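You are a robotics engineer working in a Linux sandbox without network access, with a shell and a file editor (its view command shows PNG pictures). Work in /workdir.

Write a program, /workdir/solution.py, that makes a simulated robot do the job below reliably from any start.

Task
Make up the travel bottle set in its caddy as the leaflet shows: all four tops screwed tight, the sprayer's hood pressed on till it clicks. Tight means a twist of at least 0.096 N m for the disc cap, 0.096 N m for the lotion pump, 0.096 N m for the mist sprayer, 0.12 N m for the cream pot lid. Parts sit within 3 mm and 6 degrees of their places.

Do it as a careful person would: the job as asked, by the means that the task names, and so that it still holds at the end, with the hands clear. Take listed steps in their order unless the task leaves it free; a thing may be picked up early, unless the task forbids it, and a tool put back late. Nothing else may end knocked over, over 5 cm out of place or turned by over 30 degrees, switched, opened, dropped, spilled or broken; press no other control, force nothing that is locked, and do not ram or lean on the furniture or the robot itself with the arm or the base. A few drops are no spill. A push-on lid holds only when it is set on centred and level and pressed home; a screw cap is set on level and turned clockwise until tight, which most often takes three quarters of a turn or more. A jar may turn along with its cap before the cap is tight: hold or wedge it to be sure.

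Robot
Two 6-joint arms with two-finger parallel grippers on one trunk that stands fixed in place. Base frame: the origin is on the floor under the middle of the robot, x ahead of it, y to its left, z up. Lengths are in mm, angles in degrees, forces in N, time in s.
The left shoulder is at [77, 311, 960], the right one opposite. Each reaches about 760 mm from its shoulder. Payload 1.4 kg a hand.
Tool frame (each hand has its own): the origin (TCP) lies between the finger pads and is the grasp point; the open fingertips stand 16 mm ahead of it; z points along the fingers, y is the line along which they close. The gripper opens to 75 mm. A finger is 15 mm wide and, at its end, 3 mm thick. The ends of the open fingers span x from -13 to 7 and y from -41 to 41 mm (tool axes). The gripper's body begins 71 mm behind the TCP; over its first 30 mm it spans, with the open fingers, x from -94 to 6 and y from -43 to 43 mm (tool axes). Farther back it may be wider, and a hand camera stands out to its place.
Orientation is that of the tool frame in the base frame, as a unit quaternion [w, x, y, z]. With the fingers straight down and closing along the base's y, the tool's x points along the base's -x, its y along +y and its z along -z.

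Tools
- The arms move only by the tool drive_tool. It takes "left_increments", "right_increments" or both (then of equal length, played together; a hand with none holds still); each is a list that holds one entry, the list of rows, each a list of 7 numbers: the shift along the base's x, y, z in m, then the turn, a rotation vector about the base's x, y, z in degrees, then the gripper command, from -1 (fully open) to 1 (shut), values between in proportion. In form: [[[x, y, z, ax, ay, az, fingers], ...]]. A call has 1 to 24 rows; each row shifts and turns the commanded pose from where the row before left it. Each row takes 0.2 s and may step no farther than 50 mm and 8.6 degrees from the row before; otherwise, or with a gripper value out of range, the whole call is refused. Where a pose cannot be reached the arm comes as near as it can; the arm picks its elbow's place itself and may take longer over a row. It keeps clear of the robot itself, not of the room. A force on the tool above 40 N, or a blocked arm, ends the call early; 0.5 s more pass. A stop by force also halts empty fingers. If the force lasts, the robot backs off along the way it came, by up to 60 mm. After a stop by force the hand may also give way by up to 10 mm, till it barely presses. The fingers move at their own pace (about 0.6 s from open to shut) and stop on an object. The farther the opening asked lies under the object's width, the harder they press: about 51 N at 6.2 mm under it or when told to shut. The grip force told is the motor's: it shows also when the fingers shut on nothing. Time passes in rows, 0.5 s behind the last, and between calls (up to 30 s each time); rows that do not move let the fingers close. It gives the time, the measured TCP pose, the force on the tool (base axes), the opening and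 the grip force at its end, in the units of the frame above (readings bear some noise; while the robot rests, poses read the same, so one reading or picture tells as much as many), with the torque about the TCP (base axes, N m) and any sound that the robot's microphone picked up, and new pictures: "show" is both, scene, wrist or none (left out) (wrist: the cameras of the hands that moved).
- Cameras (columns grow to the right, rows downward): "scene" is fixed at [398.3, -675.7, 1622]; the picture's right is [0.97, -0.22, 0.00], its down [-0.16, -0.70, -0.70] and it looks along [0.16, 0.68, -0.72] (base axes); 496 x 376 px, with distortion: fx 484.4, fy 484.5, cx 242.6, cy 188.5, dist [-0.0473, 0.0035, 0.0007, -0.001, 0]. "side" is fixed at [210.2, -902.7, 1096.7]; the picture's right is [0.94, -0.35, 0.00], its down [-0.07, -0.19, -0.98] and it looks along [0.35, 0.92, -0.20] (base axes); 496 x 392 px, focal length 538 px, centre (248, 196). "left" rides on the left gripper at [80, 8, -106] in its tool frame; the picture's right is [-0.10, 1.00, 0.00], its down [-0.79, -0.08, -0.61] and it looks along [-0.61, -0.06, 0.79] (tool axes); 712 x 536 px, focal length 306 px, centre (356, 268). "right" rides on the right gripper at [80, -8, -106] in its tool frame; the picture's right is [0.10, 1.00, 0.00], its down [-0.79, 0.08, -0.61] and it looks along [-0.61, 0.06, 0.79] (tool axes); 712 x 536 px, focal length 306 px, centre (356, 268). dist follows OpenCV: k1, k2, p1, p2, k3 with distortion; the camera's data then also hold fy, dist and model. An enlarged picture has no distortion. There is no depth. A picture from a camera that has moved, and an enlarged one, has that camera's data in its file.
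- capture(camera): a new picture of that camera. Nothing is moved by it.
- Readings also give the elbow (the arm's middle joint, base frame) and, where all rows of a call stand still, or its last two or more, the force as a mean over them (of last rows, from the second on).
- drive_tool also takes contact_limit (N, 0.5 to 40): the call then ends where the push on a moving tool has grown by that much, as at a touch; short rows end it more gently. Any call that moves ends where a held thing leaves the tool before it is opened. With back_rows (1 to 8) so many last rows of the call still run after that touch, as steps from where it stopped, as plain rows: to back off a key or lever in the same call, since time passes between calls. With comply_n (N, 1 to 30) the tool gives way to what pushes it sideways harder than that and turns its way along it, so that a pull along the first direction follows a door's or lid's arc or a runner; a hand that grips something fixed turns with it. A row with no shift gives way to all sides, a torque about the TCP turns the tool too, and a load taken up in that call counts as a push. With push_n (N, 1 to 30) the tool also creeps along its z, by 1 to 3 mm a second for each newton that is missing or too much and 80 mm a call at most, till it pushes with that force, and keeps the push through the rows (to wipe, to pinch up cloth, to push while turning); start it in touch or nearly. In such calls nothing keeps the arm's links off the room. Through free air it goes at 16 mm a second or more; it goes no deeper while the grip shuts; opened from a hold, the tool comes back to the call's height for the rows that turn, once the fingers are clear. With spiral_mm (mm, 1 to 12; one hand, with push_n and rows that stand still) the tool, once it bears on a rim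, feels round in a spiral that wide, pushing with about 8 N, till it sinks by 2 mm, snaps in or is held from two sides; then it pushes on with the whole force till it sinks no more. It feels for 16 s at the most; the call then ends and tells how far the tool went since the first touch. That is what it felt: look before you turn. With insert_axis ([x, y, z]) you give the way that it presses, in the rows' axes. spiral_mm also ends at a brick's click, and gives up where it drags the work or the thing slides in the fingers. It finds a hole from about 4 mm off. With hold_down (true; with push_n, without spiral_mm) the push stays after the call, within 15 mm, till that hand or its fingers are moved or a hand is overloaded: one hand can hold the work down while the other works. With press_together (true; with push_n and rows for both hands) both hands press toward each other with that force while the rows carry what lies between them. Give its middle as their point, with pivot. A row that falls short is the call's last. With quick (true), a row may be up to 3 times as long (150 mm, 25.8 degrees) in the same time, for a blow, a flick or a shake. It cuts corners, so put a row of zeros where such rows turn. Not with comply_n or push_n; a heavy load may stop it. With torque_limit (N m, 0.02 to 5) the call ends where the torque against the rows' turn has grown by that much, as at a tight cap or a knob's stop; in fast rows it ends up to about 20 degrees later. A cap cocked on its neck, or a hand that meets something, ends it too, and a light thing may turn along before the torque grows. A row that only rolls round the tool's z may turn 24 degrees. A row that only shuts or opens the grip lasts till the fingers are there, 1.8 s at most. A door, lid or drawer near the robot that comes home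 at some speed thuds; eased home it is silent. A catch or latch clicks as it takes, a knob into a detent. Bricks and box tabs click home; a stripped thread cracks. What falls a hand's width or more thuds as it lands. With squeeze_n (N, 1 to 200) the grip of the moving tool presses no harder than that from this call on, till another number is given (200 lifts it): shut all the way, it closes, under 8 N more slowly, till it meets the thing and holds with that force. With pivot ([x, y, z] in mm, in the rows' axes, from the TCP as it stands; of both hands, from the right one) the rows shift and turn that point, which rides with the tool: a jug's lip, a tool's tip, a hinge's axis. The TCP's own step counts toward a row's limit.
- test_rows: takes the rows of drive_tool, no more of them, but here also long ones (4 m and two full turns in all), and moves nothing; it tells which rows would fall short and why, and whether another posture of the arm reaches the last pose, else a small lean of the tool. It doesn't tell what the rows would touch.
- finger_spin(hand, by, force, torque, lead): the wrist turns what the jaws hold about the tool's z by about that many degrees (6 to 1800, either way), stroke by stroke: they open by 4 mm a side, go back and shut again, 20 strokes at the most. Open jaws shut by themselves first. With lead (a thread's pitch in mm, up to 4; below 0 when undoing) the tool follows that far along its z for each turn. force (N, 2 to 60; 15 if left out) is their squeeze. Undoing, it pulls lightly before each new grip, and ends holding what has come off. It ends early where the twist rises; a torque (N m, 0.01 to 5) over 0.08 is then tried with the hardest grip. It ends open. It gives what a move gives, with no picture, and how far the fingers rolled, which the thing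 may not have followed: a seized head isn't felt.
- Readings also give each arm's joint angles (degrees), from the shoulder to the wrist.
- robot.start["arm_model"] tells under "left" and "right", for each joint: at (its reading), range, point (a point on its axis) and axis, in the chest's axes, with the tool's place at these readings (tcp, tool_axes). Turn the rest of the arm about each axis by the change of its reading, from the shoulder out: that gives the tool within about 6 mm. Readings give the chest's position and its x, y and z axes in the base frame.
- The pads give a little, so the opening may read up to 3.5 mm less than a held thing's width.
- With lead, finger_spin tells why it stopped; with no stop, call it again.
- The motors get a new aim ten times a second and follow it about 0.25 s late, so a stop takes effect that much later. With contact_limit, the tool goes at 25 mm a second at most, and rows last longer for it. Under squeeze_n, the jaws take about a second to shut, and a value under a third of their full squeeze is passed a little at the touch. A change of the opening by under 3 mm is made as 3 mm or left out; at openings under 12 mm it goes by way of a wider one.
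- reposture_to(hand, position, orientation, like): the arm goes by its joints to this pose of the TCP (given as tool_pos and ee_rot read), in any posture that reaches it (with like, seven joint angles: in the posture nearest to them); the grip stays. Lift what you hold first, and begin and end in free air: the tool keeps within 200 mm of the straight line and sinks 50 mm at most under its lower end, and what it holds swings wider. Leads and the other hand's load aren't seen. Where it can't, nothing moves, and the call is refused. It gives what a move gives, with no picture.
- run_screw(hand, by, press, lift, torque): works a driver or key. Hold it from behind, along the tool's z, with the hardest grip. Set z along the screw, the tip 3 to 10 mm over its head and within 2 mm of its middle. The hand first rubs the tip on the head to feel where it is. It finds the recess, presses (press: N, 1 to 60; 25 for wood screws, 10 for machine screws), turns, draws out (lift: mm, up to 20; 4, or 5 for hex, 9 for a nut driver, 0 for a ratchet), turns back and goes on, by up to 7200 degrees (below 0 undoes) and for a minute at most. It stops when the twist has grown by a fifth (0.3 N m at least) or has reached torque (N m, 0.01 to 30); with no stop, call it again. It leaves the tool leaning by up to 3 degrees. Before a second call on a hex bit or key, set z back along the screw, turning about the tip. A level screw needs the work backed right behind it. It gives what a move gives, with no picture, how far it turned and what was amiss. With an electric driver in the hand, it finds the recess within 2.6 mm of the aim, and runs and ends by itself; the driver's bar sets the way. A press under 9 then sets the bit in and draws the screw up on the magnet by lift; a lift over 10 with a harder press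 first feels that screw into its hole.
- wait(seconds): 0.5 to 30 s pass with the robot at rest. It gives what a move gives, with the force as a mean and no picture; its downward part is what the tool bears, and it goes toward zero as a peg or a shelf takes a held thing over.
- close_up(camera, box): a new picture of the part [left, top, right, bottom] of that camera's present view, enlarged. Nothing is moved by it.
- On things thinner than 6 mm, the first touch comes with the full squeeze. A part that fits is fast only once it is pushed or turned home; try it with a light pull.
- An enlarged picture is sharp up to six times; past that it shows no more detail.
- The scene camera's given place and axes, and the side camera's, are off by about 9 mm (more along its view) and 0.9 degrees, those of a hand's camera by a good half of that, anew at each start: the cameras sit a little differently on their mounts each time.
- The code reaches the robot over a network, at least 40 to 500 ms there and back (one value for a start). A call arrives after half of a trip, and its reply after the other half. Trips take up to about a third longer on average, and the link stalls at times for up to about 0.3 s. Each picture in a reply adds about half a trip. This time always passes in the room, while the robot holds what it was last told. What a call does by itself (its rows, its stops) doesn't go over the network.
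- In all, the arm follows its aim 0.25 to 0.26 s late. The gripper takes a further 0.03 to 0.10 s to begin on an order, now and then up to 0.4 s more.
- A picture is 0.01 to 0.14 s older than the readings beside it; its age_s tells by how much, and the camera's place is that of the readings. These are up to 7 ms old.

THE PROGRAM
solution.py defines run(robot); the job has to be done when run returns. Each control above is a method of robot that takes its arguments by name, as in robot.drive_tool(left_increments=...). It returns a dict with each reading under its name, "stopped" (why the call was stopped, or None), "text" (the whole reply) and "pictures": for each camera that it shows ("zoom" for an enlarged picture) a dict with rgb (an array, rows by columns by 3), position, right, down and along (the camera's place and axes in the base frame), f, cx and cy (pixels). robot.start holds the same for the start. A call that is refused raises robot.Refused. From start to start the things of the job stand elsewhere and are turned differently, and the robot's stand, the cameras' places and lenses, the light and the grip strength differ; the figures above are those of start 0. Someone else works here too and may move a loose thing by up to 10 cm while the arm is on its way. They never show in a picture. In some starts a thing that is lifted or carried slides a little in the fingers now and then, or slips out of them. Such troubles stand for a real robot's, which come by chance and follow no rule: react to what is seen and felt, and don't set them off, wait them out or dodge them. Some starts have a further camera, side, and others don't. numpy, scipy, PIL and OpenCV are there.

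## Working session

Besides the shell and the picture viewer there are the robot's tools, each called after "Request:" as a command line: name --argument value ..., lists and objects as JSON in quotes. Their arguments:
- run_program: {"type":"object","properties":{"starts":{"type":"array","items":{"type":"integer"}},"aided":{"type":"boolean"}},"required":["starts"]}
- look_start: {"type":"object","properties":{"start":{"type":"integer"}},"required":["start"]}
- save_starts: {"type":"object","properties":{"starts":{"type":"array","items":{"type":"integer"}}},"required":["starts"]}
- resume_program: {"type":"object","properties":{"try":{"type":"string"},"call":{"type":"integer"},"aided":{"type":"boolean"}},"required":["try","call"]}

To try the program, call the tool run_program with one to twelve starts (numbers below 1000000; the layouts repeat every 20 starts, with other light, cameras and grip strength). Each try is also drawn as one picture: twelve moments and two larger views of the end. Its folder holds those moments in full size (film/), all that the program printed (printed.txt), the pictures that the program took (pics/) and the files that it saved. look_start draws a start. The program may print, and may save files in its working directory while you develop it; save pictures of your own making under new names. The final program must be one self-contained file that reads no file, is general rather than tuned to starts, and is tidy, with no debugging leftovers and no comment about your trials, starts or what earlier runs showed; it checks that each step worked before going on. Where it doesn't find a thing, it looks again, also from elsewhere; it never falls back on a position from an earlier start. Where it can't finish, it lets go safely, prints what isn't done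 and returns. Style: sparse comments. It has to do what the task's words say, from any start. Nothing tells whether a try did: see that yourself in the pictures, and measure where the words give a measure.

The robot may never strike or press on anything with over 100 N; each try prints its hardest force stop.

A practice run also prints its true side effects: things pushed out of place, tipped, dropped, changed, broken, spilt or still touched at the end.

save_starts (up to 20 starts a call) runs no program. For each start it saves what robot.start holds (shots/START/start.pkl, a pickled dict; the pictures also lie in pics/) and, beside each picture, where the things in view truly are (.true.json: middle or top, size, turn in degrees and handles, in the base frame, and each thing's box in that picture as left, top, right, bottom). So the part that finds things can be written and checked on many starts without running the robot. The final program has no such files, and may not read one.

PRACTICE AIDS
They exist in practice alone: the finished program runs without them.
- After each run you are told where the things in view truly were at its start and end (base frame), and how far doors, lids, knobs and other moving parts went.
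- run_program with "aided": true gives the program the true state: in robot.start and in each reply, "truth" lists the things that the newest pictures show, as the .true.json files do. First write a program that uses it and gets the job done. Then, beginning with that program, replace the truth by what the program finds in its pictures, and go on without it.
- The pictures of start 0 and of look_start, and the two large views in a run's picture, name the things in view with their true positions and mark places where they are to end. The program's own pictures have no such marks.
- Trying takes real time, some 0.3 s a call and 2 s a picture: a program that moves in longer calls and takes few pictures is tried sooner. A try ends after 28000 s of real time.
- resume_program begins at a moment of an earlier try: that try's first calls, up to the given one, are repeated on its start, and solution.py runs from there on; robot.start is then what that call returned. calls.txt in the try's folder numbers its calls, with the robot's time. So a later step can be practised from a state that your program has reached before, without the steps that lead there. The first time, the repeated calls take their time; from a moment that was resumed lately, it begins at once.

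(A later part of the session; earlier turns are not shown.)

```bash
cd /workdir && cat src/c_vision.py src/d_arm.py
```

```text
# ---------------------------------------------------------------- pictures

class Picture:
    """A pinhole picture. Its camera's pose is kept apart, since that is what gets fitted."""

    def __init__(self, data, zoom=1.0):
        self.rgb, self.f, self.centre, self.zoom = data['rgb'], data['f'], np.array([data['cx'], data['cy']]), zoom
        if data.get('dist') is not None and np.any(data['dist']):
            K = np.array([[data['f'], 0, data['cx']], [0, data.get('fy', data['f']), data['cy']], [0, 0, 1]])
            square_pixels = K.copy()
            square_pixels[1, 1] = self.f
            self.rgb = cv2.undistort(self.rgb, K, np.array(data['dist'], float), None, square_pixels)
        U, _, V = np.linalg.svd(np.c_[data['right'], data['down'], data['along']])
        self.given = pose(data['position'], U @ V)
        self.size = np.array(self.rgb.shape[1::-1])
        self.smooth = cv2.GaussianBlur(self.rgb.astype('f4'), (0, 0), 0.7)
        logs = np.log(cv2.GaussianBlur(self.smooth, (0, 0), 0.8) + 4)
        self.tones = np.dstack([logs[..., 0] - logs[..., 1], logs[..., 2] - logs[..., 1], logs.mean(2)])
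        self.white, self.likeness = None, None

    def project(self, camera, points):
        local = (points - camera[:3, 3]) @ camera[:3, :3]
        depth = np.maximum(local[..., 2:], 1.0)
        return self.centre + self.f * local[..., :2] / depth, local[..., 2]

    def inside(self, pixels, margin=0):
        return ((pixels > margin) & (pixels < self.size - 1 - margin)).all(-1)

    def index(self, pixels):
        whole = np.clip(pixels, 0, self.size - 1).astype(int)
        return whole[..., 1], whole[..., 0]

    def colours(self):
        """The log likelihood of each colour at each pixel."""
        if self.likeness is None:
            red, blue, bright = cv2.split(self.tones - self.white.astype('f4'))
            layers = []
            for r, b, level, hue_spread, spread in COLOURS.values():
                strength = np.clip((red * r + blue * b) / (r * r + b * b + 1e-6), 0.8, 1.35)
                d2 = ((red - strength * r) ** 2 + (blue - strength * b) ** 2) / hue_spread ** 2
                d2 += ((bright - level) / spread) ** 2
                layers.append(-2.5 * np.log1p(d2 / 4) - 0.5 * np.log(hue_spread * spread / 0.01))
            self.likeness = np.array(layers, 'f4')
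        return self.likeness

    def edge_strength(self):
        """The picture's structure tensor, with strong and faint edges brought near each other."""
        gx, gy = (cv2.Sobel(self.smooth, -1, *order, scale=0.125) for order in ((1, 0), (0, 1)))
        tensor = np.dstack([(gx * gx).sum(2), (gx * gy).sum(2), (gy * gy).sum(2)])
        return cv2.GaussianBlur(tensor / (tensor[..., :1] + tensor[..., 2:] + 60), (0, 0), 1.0)

    def nearest_edges(self, camera, points, tangents, reach):
        """For each point: the likeliest edge across it, the direction across, and how far to trust it."""
        pixels = self.project(camera, points)[0]
        along = unit(self.project(camera, points + 0.1 * tangents)[0] - pixels)
        across = np.c_[-along[:, 1], along[:, 0]]
        s = np.arange(-reach - 1.5, reach + 1.51, 0.5)
        profile = 0
        for shift in (-1.5, 0, 1.5):
            q = (pixels[:, None] + s[None, :, None] * across[:, None] + shift * along[:, None] - 0.5).astype('f4')
            profile = profile + cv2.remap(self.smooth, q[..., 0], q[..., 1], cv2.INTER_LINEAR,
                                          borderMode=cv2.BORDER_REPLICATE) / 3
        slope, s = np.linalg.norm(profile[:, 2:] - profile[:, :-2], axis=2), s[1:-1]
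        middle = slope[:, 1:-1]
        peaks = (middle > slope[:, :-2]) & (middle >= slope[:, 2:]) & (middle > 3)
        merit = np.where(peaks, middle / (middle + 15) * np.exp(-(s[1:-1] / reach) ** 2), 0)
        rows, best = np.arange(len(points)), merit.argmax(1) + 1
        a, b, c = (slope[rows, best + k] for k in (-1, 0, 1))
        found = merit.max(1) > 0
        offset = np.where(found, s[best] + 0.25 * (a - c) / np.minimum(a - 2 * b + c, -1e-6), 0)
        return pixels + offset[:, None] * across, across, np.where(found, b / (b + 10), 0)


def outline(eye, shape, T):
    """The shape's edge points as seen from the eye: places, tangents and weights."""
    E, R = shape.edges, T[:3, :3]
    P, tangents, facing, radius = apply(T, E[:, :3]), E[:, 3:6] @ R.T, E[:, 7:10] @ R.T, E[:, 6]
    view = eye - P
    square_on = view - (view * tangents).sum(1)[:, None] * tangents
    k = np.minimum(np.abs(radius) / np.maximum(np.linalg.norm(square_on, axis=1), 1e-6), 1)[:, None]
    out = np.sign(radius)[:, None] * unit(np.cross(tangents, square_on)) * np.sqrt(1 - k ** 2) + unit(square_on) * k
    seen = np.where(radius != 0, (out * facing).sum(1), (unit(view) * facing).sum(1)) >= E[:, 10]
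    return (P + np.abs(radius)[:, None] * out)[seen], tangents[seen], E[seen, 11]


def seek(score, spread, rounds=9, tries=400, seed=0):
    """The nudge with the best score, by a shrinking cloud of random ones, and that score."""
    rng, spread = np.random.default_rng(seed), np.array(spread, float)
    mean, root, best = np.zeros(len(spread)), np.diag(spread), np.zeros(len(spread))
    for _ in range(rounds):
        cloud = np.vstack([best, mean, mean + rng.standard_normal((tries, len(root))) @ root])
        scores = score(cloud)
        elite = cloud[np.argsort(-scores)[:tries // 12]]
        best, mean = elite[0], elite.mean(0)
        root = np.vstack([(elite - mean) * 1.15 / np.sqrt(len(elite)), np.diag(spread) * 0.01])
    return best, scores.max()


def scatter(points, origin, nudges):
    """The points under each of the nudges about the origin."""
    return (points - origin) @ rot(nudges[:, 3:]).transpose(0, 2, 1) + (origin + nudges[:, :3])[:, None]


# ---------------------------------------------------------------- the scene

# How far a thing may shift and turn, in the axes of what it rides on.
FIXED = (0.01,) * 6
STANDING = (2, 2, 0.02, 0.02, 0.02, 3)
SEATED = (0.6, 0.6, 0.1, 0.1, 0.1, 2)
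THREADED = (0.2, 0.2, 1, 0.1, 0.1, 5)
LOOSE = (2, 2, 4, 4, 4, 5)
GRIPPED = (0.05, 0.1, 0.1, 0.1, 0.05, 0.1)
SLIPPED = (5, 0.4, 5, 1.5, 12, 1.5)


class Thing:
    """A rigid thing. It rides on its parent, a thing or an arm, give or take its slack."""

    def __init__(self, name, shape, period=0):
        self.name, self.shape, self.period = name, shape, period
        self.local, self.parent, self.slack, self.rest = None, None, STANDING, None
        self.match, self.support, self.doubt = 0.0, 0, None

    @property
    def T(self):
        return self.parent.T @ self.local if self.parent else self.local

    @property
    def place(self):
        return self.T[:3, 3]

    def put(self, T, parent=None, slack=STANDING):
        self.parent, self.slack, self.rest = parent, slack, None
        self.move(T)

    def seat(self, parent, local, slack):
        """Puts it where it has to be on its parent; each fit begins from there."""
        self.parent, self.slack, self.rest, self.local = parent, slack, local, local

    def lose(self):
        self.local, self.parent, self.rest = None, None, None

    @property
    def known(self):
        return all(t.local is not None for t in self.line() if isinstance(t, Thing))

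    def move(self, T):
        self.local = inv(self.parent.T) @ T if self.parent else T

    def freedom(self):
        """Its slack, as one nudge in each row."""
        return np.array(self.slack)[:, None] * np.kron(np.eye(2), self.parent.T[:3, :3].T if self.parent else np.eye(3))

    def line(self):
        """This thing and all that it rides on."""
        if isinstance(self.parent, Thing):
            return [self] + self.parent.line()
        return [self, self.parent] if self.parent else [self]

    def solids(self):
        T = self.T
        return [(T, solid) for solid in self.shape.solids]


class Eye:
    """A camera that stands still."""

    def __init__(self, name, T, shift, turn):
        self.name, self.T, self.spread = name, T, np.diag(np.square([shift] * 3 + [turn] * 3, dtype=float))
        self.white, self.masks = np.array([-0.04, -0.01, 4.5]), []

    @property
    def camera(self):
        return self.T

    def covariance(self):
        return self.spread

    def learn(self, expected, covariance):
        self.spread = covariance + np.diag(np.square([0.3] * 3 + [0.03] * 3))

    def solids(self):
        return self.masks


def rim(out, step=12):
    """Points round the board, so far outside its edge."""
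    x, y = BOARD[0] + out, BOARD[1] + out
    along_x, along_y = np.arange(-BOARD[0] + 20, BOARD[0] - 19, step), np.arange(-BOARD[1] + 20, BOARD[1] - 19, step)
    z = (-BOARD[2] if out > 0 else 0,)
    return np.vstack([grid((-x, x), along_y, z), grid(along_x, (-y, y), z)])


class View:
    """Pictures from one place, by an eye (an arm or a fixed camera), of the things known so far."""

    def __init__(self, eye, pictures, things):
        self.eye, self.pictures, self.picture, self.all = eye, pictures, pictures[0], things
        self.tensor, self.picture.white = None, eye.white

    def freeze(self):
        """Keeps the view usable after its arm has moved on."""
        eye = Eye(self.eye.name, self.eye.camera, 1, 0.2)
        eye.white, eye.masks, self.eye = self.eye.white, self.eye.solids(), eye
        return self

    @property
    def things(self):
        return [t for t in self.all if t.known]

    def edges(self, things):
        """The edge points of the things that nothing hides, and whose they are."""
        eye = self.eye.camera[:3, 3]
        parts = [outline(eye, t.shape, t.T) for t in things]
        P, tangents, weights = (np.concatenate([part[k] for part in parts]) for k in range(3))
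        owner = np.repeat(np.arange(len(things)), [len(part[0]) for part in parts])
        pixels, depth = self.picture.project(self.eye.camera, P)
        keep = np.flatnonzero(self.picture.inside(pixels, 4) & (depth > 30))
        keep = keep[~hidden(eye, P[keep], self.eye.solids(), -1.2)]
        keep = keep[~hidden(eye, P[keep], [s for t in self.things for s in t.solids()])]
        return P[keep], tangents[keep], weights[keep], owner[keep]

    def paint(self, without=()):
        """The colour (-1: unknown) and the depth that each pixel should have."""
        camera, picture = self.eye.camera, self.picture
        colour = np.full(picture.size[::-1], -1, 'i4')
        depth = np.full(picture.size[::-1], 1e4, 'f4')
        board = self.all[0]
        table = Solid(grid((-BOARD[0] - 35, BOARD[0] + 35), (-BOARD[1] - 35, BOARD[1] + 35), (-9, -8)), 'table')
        solids = [s for t in self.things[1:] if not any(w in t.line() for w in without) for s in t.solids()]
        solids += self.eye.solids()
        ranges = [1e4 if s.radius > 100 else norm(apply(T, s.middle) - camera[:3, 3]) for T, s in solids]
        order = [(1e4, (board.T, table)), (1e4, board.solids()[0])] + sorted(zip(ranges, solids), key=lambda r: -r[0])
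        for far, (T, solid) in order:
            P = apply(T, solid.corners)
            if (picture.project(camera, P)[1] < 20).any():
                P = np.vstack([(P[:, None] * t + P[None] * (1 - t)).reshape(-1, 3) for t in np.linspace(0, 0.5, 10)])
            pixels, z = picture.project(camera, P)
            if (z >= 20).sum() > 3:
                hull = cv2.convexHull(pixels[z >= 20].astype('i4'))
                cv2.fillConvexPoly(colour, hull, list(COLOURS).index(solid.colour))
                cv2.fillConvexPoly(depth, hull, 0.0 if solid.colour == 'finger' else far)
        return colour, depth

    def balance(self):
        """Takes the board's grey as the white point, where enough of it shows."""
        tones = self.picture.tones[self.paint()[0] == 0]
        tones = tones[np.abs(tones[:, :2] - self.eye.white[:2]).sum(1) < 0.3]
        if len(tones) > 1500:
            self.eye.white = np.median(tones, 0)
        self.picture.white, self.picture.likeness = self.eye.white, None

    def evidence(self, thing, most=400):
        """A function that rates poses (places, turns) of the thing by how well they explain the colours.

        It gives the sum over the spots in view, and the sum that a perfect match would give.
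        """
        camera, picture, shape = self.eye.camera, self.picture, thing.shape
        colour, depth = self.paint([thing])
        likeness = picture.colours()
        ground = np.take_along_axis(likeness, np.maximum(colour, 0)[None], 0)[0]
        ground = np.where(colour < 0, np.maximum(likeness.max(0) - 1.5, -4), np.maximum(ground, -4.5))
        ground = np.maximum(ground, likeness[list(COLOURS).index('grey')] - 1)
        gain = np.clip((likeness - ground) / 2.5, -1, 1)
        every = 1 + len(shape.spots) // most
        spots, normals, colours = shape.spots[::every], shape.normals[::every], shape.colours[::every]
        worth = np.where(colours == list(COLOURS).index('white'), 0.3, 1.0)

        def rate(places, turns):
            sums = []
            for k in range(0, len(places), 1500):
                R = turns[k:k + 1500].transpose(0, 2, 1)
                P = spots @ R + places[k:k + 1500, None]
                pixels, z = picture.project(camera, P)
                rays = camera[:3, 3] - P
                far = np.linalg.norm(rays, axis=2)
                v, u = picture.index(pixels)
                area = np.maximum((normals @ R * rays).sum(2) / far, 0) * worth
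                area *= picture.inside(pixels) & (z > 30) & (far < depth[v, u] + 10)
                sums.append(np.c_[(area * gain[colours, v, u]).sum(1), area.sum(1)])
            return np.vstack(sums).T / (worth.sum() / 4)
        return rate

    def share(self, thing):
        """How much of the thing is in view where it is taken to be, and how well that part matches in colour."""
        gain, most = self.evidence(thing)(thing.place[None], thing.T[None, :3, :3])[:, 0]
        return most, gain / max(most, 1e-3)

    def edge_merit(self, points, tangents, origin):
        """A function that rates nudges of the points by the edges under them."""
        camera, picture = self.eye.camera, self.picture
        if self.tensor is None:
            self.tensor = picture.edge_strength()
        along = unit(picture.project(camera, points + tangents)[0] - picture.project(camera, points)[0])
        a, b = -along[:, 1], along[:, 0]
        pattern = np.c_[a * a - b * b / 2, 3 * a * b, b * b - a * a / 2]

        def rate(nudges):
            v, u = picture.index(picture.project(camera, scatter(points, origin, nudges))[0])
            return (self.tensor[v, u] * pattern).sum(2).mean(1)
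        return rate

    def aim(self, goes=1):
        """Moves the eye, within its doubt, to where colours and edges suit the scene best."""
        eye, picture, board = self.eye, self.picture, self.all[0]
        still = [t for t in self.things if eye not in t.line()]
        P, colours = [apply(board.T, rim(out)) for out in (-20, -5, 5, 20)], [0, 0, 1, 1]
< truncated lines 310-316 >
...1)  # things may hide the board, but no grey lies beside it
        suits[:, self.paint()[1] == 0] = 0
        points, tangents, _, _ = self.edges(still)
        every = 1 + len(points) // 400
        edges = self.edge_merit(points[::every], tangents[::every], eye.T[:3, 3]) if len(points) > 20 else None
        root = np.linalg.cholesky(eye.covariance()).T

        def score(draws):
            pixels, z = picture.project(eye.camera, scatter(P, eye.T[:3, 3], -draws @ root))
            colour = (suits[(colours, *picture.index(pixels))] * (picture.inside(pixels) & (z > 30))).mean(1)
            return 2 * colour + (edges(-draws @ root) if edges else 0) - 0.003 * (draws ** 2).sum(1)
        d = -max((seek(score, [1.3] * 6, 14, 700, seed) for seed in range(goes)), key=lambda found: found[1])[0] @ root
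        eye.T = inv(shifted(turn_about(eye.T[:3, 3], d[3:]), d[:3])) @ eye.T

    def snap(self, thing, reach=2.0):
        """Moves the thing, within so many times its slack, to where colours and edges suit it best."""
        T, root = thing.T, reach * thing.freedom()
        middle = apply(T, thing.shape.middle) if thing.slack[4] > 1 else T[:3, 3]
        P, tangents, _, _ = self.edges([t for t in self.things if thing in t.line()])
        if len(P) < 12:
            return
        every = 1 + len(P) // 300
        colours, edges = self.evidence(thing), self.edge_merit(P[::every], tangents[::every], middle)

        def score(draws):
            nudges = draws @ root
            gain = colours(scatter(T[None, :3, 3], middle, nudges)[:, 0], rot(nudges[:, 3:]) @ T[:3, :3])[0]
            return gain + edges(nudges) - 0.01 * (draws ** 2).sum(1)
        d = seek(score, np.ones(6))[0] @ root
        thing.move(shifted(turn_about(middle, d[3:]) @ T, d[:3]))

    def fit(self, expected, reaches=(5, 3.5, 2.5, 2, 1.5)):
        """Fits the eye, expected at the given pose, and all things to the edges; gives the eye's covariance."""
        things, eye = self.things, self.eye
        nodes = [eye] + things
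        rides = np.array([[node in t.line() for node in nodes] for t in things], float)
        rides[:, 0] -= 1
        prior = block_diag(*map(np.linalg.inv, [eye.covariance()] + [t.freedom().T @ t.freedom() for t in things]))
        total = np.r_[gap(eye.T, expected), np.zeros(6 * len(things))]
        for reach in reaches:
            P, tangents, weights, owner = self.edges(things)
            camera, origins, rows = eye.camera, np.array([node.T[:3, 3] for node in nodes]), []
            for picture in self.pictures:
                pixels, depth = picture.project(camera, P)
                k = np.flatnonzero(picture.inside(pixels, 5))
                if not len(k):
                    continue
                width = reach * picture.zoom ** 0.75
                target, across, trust = picture.nearest_edges(camera, P[k], tangents[k], width)
                depthwise = -(across * (pixels[k] - picture.centre)).sum(1) / picture.f
                slope = (np.c_[across, depthwise] * (picture.f / depth[k])[:, None]) @ camera[:3, :3].T
                lever = np.radians(np.cross(P[k, None] - origins, slope[:, None]))
                J = np.concatenate([slope[:, None] + 0 * lever, lever], 2) * rides[owner[k]][:, :, None]
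                noise = 0.6 + (0.25 * picture.f / depth[k]) ** 2
                rows.append((J.reshape(len(k), -1), ((pixels[k] - target) * across).sum(1),
                             trust * weights[k] / noise, np.full(len(k), width), owner[k]))
            if not rows:
                return eye.covariance()
            J, miss, trust, width, whose = (np.concatenate([row[i] for row in rows]) for i in range(5))
            step = np.zeros(len(prior))
            for _ in range(4):
                w = trust / (1 + ((miss + J @ step) * 3.5 / width) ** 2) * (1.5 / reach) ** 2
                H = prior + J.T @ (J * w[:, None])
                step = -np.linalg.solve(H, J.T @ (w * miss) + prior @ total)
            total += step
            locals_ = [nudged(t.T, step[6 * k + 6:6 * k + 12]) for k, t in enumerate(things)]
            locals_ = [inv(t.parent.T) @ T if t.parent else T for t, T in zip(things, locals_)]
            for thing, local in zip(things, locals_):
                thing.local = local
            eye.T = nudged(eye.T, step[:6])
        close = (np.abs(miss + J @ step) < 0.65 * width) & (trust > 0)
        covariance = np.linalg.inv(H)
        for k, thing in enumerate(things):
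            thing.support = int((whose == k).sum())
            thing.match = close[whose == k].mean() if thing.support else 0.0
            thing.doubt = np.sqrt(np.diag(covariance)[6 * k + 6:6 * k + 12])
        return covariance[:6, :6]


# ---------------------------------------------------------------- the arms

UPPER_ARM, FOREARM, WRIST_LINK, WRIST_TO_TOOL = 264.0, 252.2, 73.9, np.array([44.6, 0.0, 166.1])
LOWEST = np.array([-140, -80, 30, -82, -80, -112])
HIGHEST = np.array([140, 110, 165, 82, 80, 112])
FRICTION = np.array([0.11, 0.47, 0.03, 0.14, 0.18, 0.13])  # degrees by which a joint trails
STIFFNESS = np.radians([80, 80, 80, 10, 10, 10])  # N m per degree


def hand_turn(heading, tilt):
    """Fingers down, then tilted forward and headed; they close level."""
    return rot(UP * heading) @ rot((0, -tilt, 0)) @ np.diag([-1.0, 1.0, -1.0])


def posture(shoulder, T):
    """Joint angles, joint axes and a point on each, for a pose of the tool."""
    R = T[:3, :3]
    wrist = T[:3, 3] - R @ WRIST_TO_TOOL
    heading = np.arctan2(wrist[1] - shoulder[1], wrist[0] - shoulder[0])
    out = np.array([np.cos(heading), np.sin(heading), 0])
    side = np.array([-out[1], out[0], 0])
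    link = unit(R[:, 2] - R[:, 2] @ side * side)
    knuckle, hinge = wrist - WRIST_LINK * link, shoulder + 20 * out
    r, z = (knuckle - hinge) @ out, (knuckle - hinge)[2]
    bend = np.arccos(np.clip((r * r + z * z - UPPER_ARM ** 2 - FOREARM ** 2) / (2 * UPPER_ARM * FOREARM), -1, 1))
    rise = np.arctan2(z, r) + np.arctan2(FOREARM * np.sin(bend), UPPER_ARM + FOREARM * np.cos(bend))
    elbow = hinge + UPPER_ARM * (np.cos(rise) * out + np.sin(rise) * UP)
    pitch, swing = np.arctan2(link @ out, -link[2]), np.cross(link, side)
    angles = np.degrees([heading, np.pi / 2 - rise, bend, np.pi / 2 + rise - bend - pitch,
                         np.arcsin(R[:, 2] @ side), np.arctan2(R[:, 1] @ swing, -R[:, 0] @ swing)])
    angles += (0, 0, 13.8, -13.8, 0, 0)
    return angles, np.array([UP, side, side, side, swing, R[:, 2]]), np.array([shoulder, hinge, elbow, knuckle, wrist, wrist])


def bent(T, axes, points, angles):
    for R, point in zip(rot(axes * angles[:, None])[::-1], points[::-1]):
        T = pose(point - R @ point, R) @ T
    return T


def levers(place, axes, points):
    """Takes a force (N) and a torque (N m) at the place to the joints' torques."""
    return np.c_[np.cross(axes, place - points) / 1000, axes]


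class Arm:
    """One arm with its camera. T is where the tool truly is, by a model of how the readings err.

    The model's terms: joint offsets, the base's pose, sag, backlash, the tool's pose, and a rest
    that fades as the arm moves on.
    """

    USUAL = np.r_[np.zeros(12), 0.03, 0.18, 0.31, 0.2, -0.13, -0.08, np.zeros(12)]
    SPREAD = np.r_[0.7, 1.2, 1.5, 3.5, 1.8, 3, 25, 25, 25, 0.6, 0.6, 1.5, 0.04, 0.1, 0.12, 0.4, 0.03, 0.04,
                   2, 1, 2.5, 0.3, 0.3, 0.3, 0.5, 0.5, 0.5, 0.1, 0.1, 0.1]

    def __init__(self, robot, name):
        self.robot, self.name, self.sign = robot, name, 1 if name == 'left' else -1
        self.shoulder = np.array(robot.start['chest position']) + (60, 300 * self.sign, 0)
        self.terms, self.terms_cov = self.USUAL.copy(), np.diag(self.SPREAD ** 2)
        self.play, self.reading, self.held, self.clicked = np.zeros(6), None, None, False
        self.white = np.array([-0.04, -0.01, 4.5])
        self.note(robot.start)
        self.mount = inv(self.reading) @ Picture(robot.start['pictures'][name]).given
        self.grip, self.command = self.opening, self.reading
        self.lead, self.droop = np.zeros(6), np.zeros(6)

    @property
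    def camera(self):
        return self.T @ self.mount

    def solids(self):
        return [(self.T, solid) for solid in hand_solids(round(self.opening))]

    def points(self, opening=None):
        return hand_points(round(self.opening if opening is None else opening), tuple(self.mount[:3, 3].round()))

    def model(self, reading, play):
        """The true pose for a reading, and its slope in the model's terms."""
        _, axes, points = posture(self.shoulder, reading)
        place, x = reading[:3, 3], self.terms
        weights = [((points[1] + points[2]) / 2, 1.0), ((points[2] + points[3]) / 2, 0.8),
                   ((points[3] + points[4]) / 2, 0.4), (0.55 * points[4] + 0.45 * place, 1.0)]
        load = np.array([sum(np.cross(at - points[j], -0.00981 * mass * UP) @ axes[j] for at, mass in weights[j - 1:])
                         for j in range(1, 5)])
        offsets = x[:6] + np.r_[0, load * x[12:16], 0] + (play[0] * x[16], 0, 0, 0, play[4] * x[17], 0)
        T = bent(reading @ pose(x[18:21], rot(x[21:24])), axes, points, offsets)
        T = nudged(shifted(turn_about(self.shoulder, x[9:12]) @ T, x[6:9]), x[24:])
        J = np.vstack([np.radians(np.cross(axes, place - points)).T, axes.T])
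        base = np.eye(6)
        base[:3, 3:] = np.radians(np.cross(np.eye(3), place - self.shoulder)).T
        return T, np.c_[J, base, J[:, 1:5] * load, (J * play)[:, [0, 4]], np.kron(np.eye(2), T[:3, :3]), np.eye(6)]

    def reading_for(self, T, play=None, rounds=3):
        reading = nudged(T, gap(self.reading, self.T))
        for _ in range(rounds):
            reading = nudged(reading, gap(T, self.model(reading, self.play if play is None else play)[0]))
        return reading

    def played(self, play, a, b):
        return np.clip(play + (posture(self.shoulder, b)[0] - posture(self.shoulder, a)[0]) / 0.15, -1, 1)

    def room(self, T):
        """Degrees to the nearest joint's limit at this pose; below 0 it is out of reach."""
        angles = posture(self.shoulder, self.reading_for(T, rounds=1))[0]
        return min((angles - LOWEST).min(), (HIGHEST - angles).min())

    def covariance(self):
        return self.slope @ self.terms_cov @ self.slope.T

    def loosen(self, keep, extra=0.0):
        self.terms[24:] *= keep
        self.terms_cov[24:] *= keep
        self.terms_cov[:, 24:] *= keep
        self.terms_cov[24:, 24:] += np.diag(self.SPREAD[24:] ** 2 * (1 - keep ** 2 + extra ** 2))

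    def learn(self, expected, covariance):
        """Takes T, as a picture has placed it, into the model."""
        seen, before = self.T, self.covariance()
        gain = self.terms_cov @ self.slope.T @ np.linalg.inv(before)
        for _ in range(3):
            self.terms += gain @ gap(seen, self.model(self.reading, self.play)[0])
        self.terms_cov -= gain @ (before - covariance) @ gain.T
        self.terms_cov = (self.terms_cov + self.terms_cov.T) / 2
        self.loosen(1.0, 0.3)
        self.T, self.slope = self.model(self.reading, self.play)

    def note(self, reply, via=None):
        w, x, y, z = reply[self.name + '_ee_rot']
        reading = pose(reply[self.name + '_tool_pos'], Rotation.from_quat([x, y, z, w]).as_matrix())
        if self.reading is not None:
            d = gap(reading, self.reading)
            self.play = self.played(self.play, self.reading if via is None else via, reading)
            self.loosen(np.exp(-(norm(d[:3]) + 3 * norm(d[3:])) / 120))
        self.reading, self.reply = reading, reply
        self.clicked |= 'click' in reply.get('text', '')
        self.opening, self.squeeze = reply[self.name + '_opening'], reply[self.name + '_finger_force']
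        self.force, self.torque = np.array(reply[self.name + '_contact_force']), np.array(reply[self.name + '_ft_torque'])
        self.T, self.slope = self.model(reading, self.play)

    def lag(self):
        """How far each joint is held back from its command, beyond friction and droop."""
        lag = posture(self.shoulder, self.command)[0] - posture(self.shoulder, self.reading)[0]
        return lag - self.lead * FRICTION - self.droop

    def push(self):
        """The force and torque that the tool exerts, from the joints' lag."""
        _, axes, points = posture(self.shoulder, self.reading)
        return np.linalg.lstsq(levers(self.reading[:3, 3], axes, points), STIFFNESS * self.lag(), rcond=0.01)[0]

    def drive(self, commands, **options):
        fingers = float(np.clip(1 - self.grip / 37.5, -1, 1))
        stops = [self.command] + commands
        commands = [T for a, b in zip(stops, commands) for T in between(a, b, 45, 8)]
        for k in range(0, len(commands), 24):
            part = commands[k:k + 24]
            rows = [[*map(float, gap(b, a) / (1000, 1000, 1000, 1, 1, 1)), fingers]
                    for a, b in zip([self.command] + part, part)]
            reply = self.robot.drive_tool(**{self.name + '_increments': [rows]}, **options)
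            self.note(reply)
            self.command = part[-1]
            if reply['stopped'] or 'out of reach' in reply['text']:
                self.command, self.lead = self.reading, np.zeros(6)
            if reply['stopped']:
                return reply['stopped']
        return None

    def follow(self, path, push=None):
        """Moves the tool through true poses, exerting a force and torque at each if given."""
        commands, reading, play = [], self.reading, self.play
        for k, T in enumerate(path):
            before = posture(self.shoulder, reading)[0]
            play = self.played(play, reading, self.reading_for(T, play, 1))
            reading = self.reading_for(T, play)
            angles, axes, points = posture(self.shoulder, reading)
            self.lead = np.clip(self.lead + (angles - before) / 0.08, -1, 1)
            offsets = self.lead * FRICTION + self.droop
            if push is not None:
                offsets = offsets + levers(reading[:3, 3], axes, points) @ push[k] / STIFFNESS
            commands.append(bent(reading, axes, points, offsets))
        return self.drive(commands)

    def glide(self, path):
        """Moves through free air, which shows how the arm droops."""
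        stopped = self.follow(path)
        if stopped:
            raise Trouble(f'the {self.name} arm was stopped: {stopped}')
        if np.abs(self.lag()).max() < 1.5:
            self.droop = self.droop + 0.5 * self.lag()

    def settle(self, T, shift=0.8, turn=0.6, tries=6):
        for _ in range(tries):
            d = gap(T, self.T)
            if norm(d[:3] * (1, 1, 0.6)) < shift and norm(d[3:]) < turn:
                break
            self.glide(between(self.T, T, 10, 3))

    def fingers(self, opening, squeeze=None):
        self.grip = opening
        self.drive([self.command] * (6 if squeeze else 3), **({'squeeze_n': squeeze} if squeeze else {}))
```

```bash
cd /workdir && sed -n 305,320p src/c_vision.py; cat src/e_scene.py src/f_motion.py
```

```text
    def aim(self, goes=1):
        """Moves the eye, within its doubt, to where colours and edges suit the scene best."""
        eye, picture, board = self.eye, self.picture, self.all[0]
        still = [t for t in self.things if eye not in t.line()]
        P, colours = [apply(board.T, rim(out)) for out in (-20, -5, 5, 20)], [0, 0, 1, 1]
        colours = [np.full(len(points), colour) for points, colour in zip(P, colours)]
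        P += [apply(t.T, t.shape.spots[::3]) for t in still[1:]]
        P, colours = np.vstack(P), np.concatenate(colours + [t.shape.colours[::3] for t in still[1:]])
        shown = ~hidden(eye.camera[:3, 3], P, [s for t in self.things[1:] for s in t.solids()])
        P, colours, likeness = P[shown], colours[shown], picture.colours()
        suits = np.clip((likeness - likeness.max(0)) / 2.5, -1, 0) + 0.5
        suits[1] -= 2 * np.clip(suits[0] - suits[1], 0, 1)  # things may hide the board, but no grey lies beside it
        suits[:, self.paint()[1] == 0] = 0
        points, tangents, _, _ = self.edges(still)
        every = 1 + len(points) // 400
        edges = self.edge_merit(points[::every], tangents[::every], eye.T[:3, 3]) if len(points) > 20 else None


# ---------------------------------------------------------------- finding things

class Scene:
    """The robot and what it knows of the things."""

    def __init__(self, robot):
        self.robot = robot
        self.left, self.right = self.arms = Arm(robot, 'left'), Arm(robot, 'right')
        self.overhead = Eye('scene', Picture(robot.start['pictures']['scene']).given, 6, 0.5)
        self.things = [
            Thing('board', board_shape(), 180), Thing('caddy', caddy_shape(), 360), Thing('block', block_shape(), 180),
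            *(Thing(colour, bottle_shape(colour), 90) for colour in ('green', 'orange', 'blue')),
            Thing('pot', pot_shape(), 90), Thing('disc', disc_shape()),
            Thing('lid', lid_shape()), Thing('hood', hood_shape()),
            Thing('sprayer', sprayer_shape()), Thing('pump', pump_shape(), 360)]
        self.named = {t.name: t for t in self.things}
        self.board, self.caddy, self.block = self.things[:3]

    def picture(self, eye):
        return Picture(self.robot.capture(camera=eye.name)['pictures'][eye.name])

    def close_up(self, eye, whole, points):
        """An enlarged picture round the points, or none where that gains little."""
        pixels = whole.project(eye.camera, points)[0].clip(0, whole.size)
        half = max(((pixels.max(0) - pixels.min(0)) / 2 + 12) / whole.size) * whole.size
        half = np.maximum(half, whole.size / 10)
        if half[0] > whole.size[0] / 3.2:
            return []
        middle = np.clip((pixels.max(0) + pixels.min(0)) / 2, half, whole.size - half)
        data = self.robot.close_up(camera=eye.name, box=[int(v) for v in (*(middle - half), *(middle + half))])
        data = data['pictures']['zoom']
        return [Picture(data, data['f'] / whole.f)]

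    def look(self, eye, *things):
        """Takes a picture and fits the scene to it. The things named may have shifted a little."""
        view, expected = View(eye, [self.picture(eye)], self.things), eye.T
        for thing in self.things:
            if thing.rest is not None:
                thing.local = thing.rest
        view.balance()
        spread = np.sqrt(np.diag(eye.covariance()))
        if spread[:3].max() > 1.3 or spread[3:].max() > 0.35:
            view.aim(3 if spread[:3].max() > 10 else 1)
            view.balance()
        covariance = view.fit(expected)
        for thing in things:
            if thing.support > 40 and thing.match < 0.75:
                before = eye.T, [(t.local, t.match, t.support) for t in self.things]
                least = thing.match + 0.1
                view.snap(thing)
                other = view.fit(expected)
                if thing.match > max(least, 0.68):
                    covariance = other
                else:
                    eye.T = before[0]
                    for t, state in zip(self.things, before[1]):
                        t.local, t.match, t.support = state
        eye.learn(expected, covariance)
        return view

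    def find_board(self):
        """Finds the grey board on the wooden table in the overhead picture."""
        picture, camera = self.picture(self.overhead), self.overhead.camera
        hue = cv2.GaussianBlur(picture.tones[..., :2], (0, 0), 1.5) - self.overhead.white[:2]
        grey = np.exp(-(hue ** 2).sum(2) / 0.04) - np.exp(-((hue - (0.27, -0.45)) ** 2).sum(2) / 0.08)
        origin = np.zeros(3)

        def score(draws, out):
            nudges = np.c_[draws[:, :3], 0 * draws[:, :2], draws[:, 3]]
            total = 0
            for side in (-1, 1):
                pixels = picture.project(camera, scatter(rim(side * out, 30), origin, nudges))[0]
                total = total - side * (grey[picture.index(pixels)] * picture.inside(pixels)).mean(1) / 2
            return total
        places = grid(range(380, 780, 20), range(-400, 401, 20), range(660, 860, 40), range(-40, 41, 5))
        best = places[np.concatenate([score(part, 20) for part in np.array_split(places, 20)]).argmax()]
        best = best + seek(lambda d: score(best + d, 12) + score(best + d, 5), (15, 15, 25, 3))[0]
        if score(best[None], 10)[0] < 0.35:
            return False
        self.board.put(upright(best[:3], best[3]), None, FIXED)
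        return True

    def ground(self, places):
        """The height of the board, or of the table beside it, under the places."""
        on = (np.abs(apply(inv(self.board.T), places)[..., :2]) < BOARD[:2]).all(-1)
        return self.board.place[2] - BOARD[2] * ~on

    def search(self, views, thing):
        """Searches the views for the thing, standing anywhere. Gives whether it was found."""
        if thing.name in ('pump', 'sprayer'):
            places = apply(self.block.T, grid((0,), range(-60, 61, 2), (BLOCK_HEIGHT,)))
        else:
            step = 10 if thing in (self.caddy, self.block) else 6
            places = apply(self.board.T, grid(range(-190, 191, step), range(-330, 331, step), (0,)))
            places[:, 2] = self.ground(places)
        for other in self.things[3:]:
            if other is not thing and other.known:
                places = places[np.linalg.norm(places - other.place, axis=1) > 20]
        reach = {'caddy': 60, 'block': 60, 'pump': 0}.get(thing.name, thing.period / 2)
        yaws = yaw_of(self.board.T) + (np.arange(-reach, reach, 10 if reach == 60 else 30) if reach else np.zeros(1))
        rates, best = [view.evidence(thing, 200) for view in views], (-1, None)
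        for yaw in yaws:
            turns = np.tile(rot(UP * yaw), (len(places), 1, 1))
            gain = sum(rate(places, turns)[0] for rate in rates)
            if gain.max() > best[0]:
                best = gain.max(), upright(places[gain.argmax()], yaw)
        if best[0] < 0.4:
            return False
        thing.put(best[1], self.block if thing.name in ('pump', 'sprayer') else None, STANDING)
        clearest = views[np.argmax([rate(best[1][None, :3, 3], best[1][None, :3, :3])[0][0] for rate in rates])]
        clearest.snap(thing, 2.5)
        return True

    def find_nozzle(self, views):
        """Turns the pump about its axis to where it suits the views best."""
        pump = self.named['pump']
        T, rates, scores = pump.T, [view.evidence(pump, 2000) for view in views], []
        for yaw in range(0, 360, 8):
            pump.move(T @ upright((0, 0, 0), yaw))
            score = sum(rate(pump.place[None], pump.T[None, :3, :3])[0, 0] for rate in rates)
            for view in views:
                P, tangents, _, _ = view.edges([pump])
                if len(P):
                    score += view.edge_merit(P, tangents, pump.place)(np.zeros((1, 6)))[0] * len(P) / 20
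            scores.append((score, pump.T))
        pump.move(max(scores, key=first)[1])

    def find_mount(self, arm):
        """Finds where the camera sits on the hand, from the outline of the fingers."""
        eye = Eye(arm.name, arm.mount, 6, 0.35)
        for opening in (75, 0):
            arm.fingers(opening)
            picture, expected = self.picture(arm), eye.T
            if opening:
                P = grid((6,), range(-75, 76, 2), range(-45, 40, 2))
                inside, near = (hidden(eye.T[:3, 3], P, [(np.eye(4), s) for s in hand_solids(opening)], m) for m in (-0.1, -9))
                P, sides = P[near], np.where(inside[near], 1 / inside.sum(), -1 / (near & ~inside).sum())
                dark = -np.clip(picture.tones[..., 2], 3.9, 4.6)

                def score(shifts):
                    return dark[picture.index(picture.project(eye.T, P - shifts[:, None])[0])] @ sides
                eye.T = shifted(eye.T, seek(score, (7, 7, 7))[0])
            fingers = Thing('fingers', finger_shape(opening))
            fingers.put(np.eye(4), None, FIXED)
            eye.learn(expected, View(eye, [picture], [fingers]).fit(expected, (7, 5, 4, 3, 2, 2)))
            if fingers.match < 0.7:
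                return False
        arm.mount = eye.T
        return True


# ---------------------------------------------------------------- moving among the things

PAD_CORNER = np.array([6.7, 0.0, 16.0])


def grip_pose(place, heading, tilt, height, past):
    """The tool's pose with the pads' lowest corner so high over a place, and so far past it."""
    R = hand_turn(heading, tilt)
    return pose(place + height * UP + past * rot(UP * heading)[:, 0] - R @ PAD_CORNER, R)


class Mover(Scene):

    def clearance(self, arm, T, opening=None, load=True):
        """The least gap between the hand, with what it holds, and anything else."""
        P = arm.points(opening)
        if arm.held and load:
            shape = arm.held.shape
            tube = grid((0,), (0,), range(-int(TUBE), 0, 6)) if arm.held.name in ('pump', 'sprayer') else np.zeros((0, 3))
            P = np.vstack([P, apply(arm.held.local, np.vstack([shape.spots, shape.corners, tube]))])
        P = apply(T, P)
        least = min(40.0, P[:, 2].min() - self.board.place[2] + BOARD[2])
        for thing in self.things:
            if thing.known and arm not in thing.line():
                Q = apply(inv(thing.T), P)
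                Q = Q[((Q > thing.shape.corners.min(0) - least) & (Q < thing.shape.corners.max(0) + least)).all(1)]
                if len(Q):
                    least = min([least] + [solid.distance(Q).min() for solid in thing.shape.solids])
        return least

    def ease(self, arm, poses, opening):
        """How comfortably the hand, without its load, takes these poses; below 0 it cannot."""
        ease = 10.0
        for T in poses:
            ease = min(ease, arm.room(T) - 3)
            if ease >= 0:
                ease = min(ease, 3 * (self.clearance(arm, T, opening, load=False) - 2))
            if ease < 0:
                break
        return ease

    def access(self, arm, T, opening):
        """How comfortably the open hand gets to a pose and away, and the pose that it comes from."""
        ease, back = self.ease(arm, [T], opening), -unit(T[:3, 2] * (1, 1, 0))
        stands = [shifted(T, shift) for shift in (-55 * T[:3, 2], 45 * UP + 20 * back, 55 * back + 15 * UP, 55 * UP)]
        best = (min(ease, -1), stands[0])
        for k, stand in enumerate(stands):
            if ease - k > best[0]:
                best = max(best, (min(ease, self.ease(arm, between(T, stand, 12), opening)) - k / 2, stand), key=first)
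        return best

    def route(self, arm, goal):
        """The lowest clear way to the goal: up, across and down."""
        start = arm.T
        for margin in (14, 7):
            ends = [min(margin, self.clearance(arm, T) - 1.5) for T in (start, goal)]
            for lift, back in product((None, 0, 15, 30, 50, 75, 100, 130), (0, 40, 90)):
                stops = [start, goal]
                if lift is not None:
                    z = max(start[2, 3], goal[2, 3]) + lift
                    stops[1:1] = [shifted(T, (z - T[2, 3]) * UP - back * unit(T[:3, 2] * (1, 1, 0))) for T in stops]
                path = [T for a, b in zip(stops, stops[1:]) if norm(gap(a, b)) > 1 for T in between(a, b)]
                needs = [min([margin] + [end + 0.15 * norm(T[:3, 3] - at[:3, 3]) for end, at in zip(ends, (start, goal))])
                         for T in path]
                if all(self.clearance(arm, T) >= need and arm.room(T) > -3 for T, need in zip(path, needs)):
                    return path
        raise Trouble(f'no clear way for the {arm.name} arm')

    def travel(self, arm, goal):
        path = self.route(arm, goal)
        if path:
            arm.glide(path)

    def over_board(self, arm, x, y, z, heading, tilt):
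        """A pose over the board; y and the heading are mirrored for the right arm."""
        return pose(apply(self.board.T, (x, y * arm.sign, z)), hand_turn(heading * arm.sign, tilt))

    def park(self, arm):
        goal = pose(arm.shoulder + (310, 70 * arm.sign, 20), hand_turn(0, 60))
        if norm(gap(goal, arm.T)) > 40:
            self.travel(arm, goal)

    def make_way(self, arm):
        self.park(self.right if arm is self.left else self.left)

    def overview(self):
        """Views of the whole board, by both hands."""
        views = []
        for arm in sorted(self.arms, key=lambda arm: abs(arm.T[1, 3])):
            self.make_way(arm)
            for stand in ((-165, 130, 230, -20, 12), (-60, 150, 200, -20, 18), (-130, 60, 190, 5, 30)):
                self.travel(arm, self.over_board(arm, *stand))
                views.append(self.look(arm).freeze())
        return views

    def calibrate(self):
        for arm in self.arms:
            arm.glide(between(arm.T, pose(arm.shoulder + (330, 60 * arm.sign, 30), hand_turn(0, 70)), 30, 6))
            if not self.find_mount(arm):
                raise Trouble(f"the {arm.name} hand's fingers were not seen")
        if not self.find_board():
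            raise Trouble('the board was not found')

    def survey(self):
        """Finds all things that are not where they were last seen."""
        views = self.overview()
        for thing in self.things[1:]:
            if thing.known:
                shown, gain = np.sum([(shown, shown * share) for shown, share in (view.share(thing) for view in views)], 0)
                say('      review', thing.name, '%.2f %.2f' % (shown, gain / max(shown, 0.01)))
                if thing.parent is None and thing is not self.block or gain < 0.05 * shown:
                    thing.lose()
        for thing in self.things[1:]:
            if thing.local is None and not self.search(views, thing):
                raise Trouble(f'the {thing.name} was not found')
        for view in views:
            view.fit(view.eye.T)
        self.find_nozzle(views)
```

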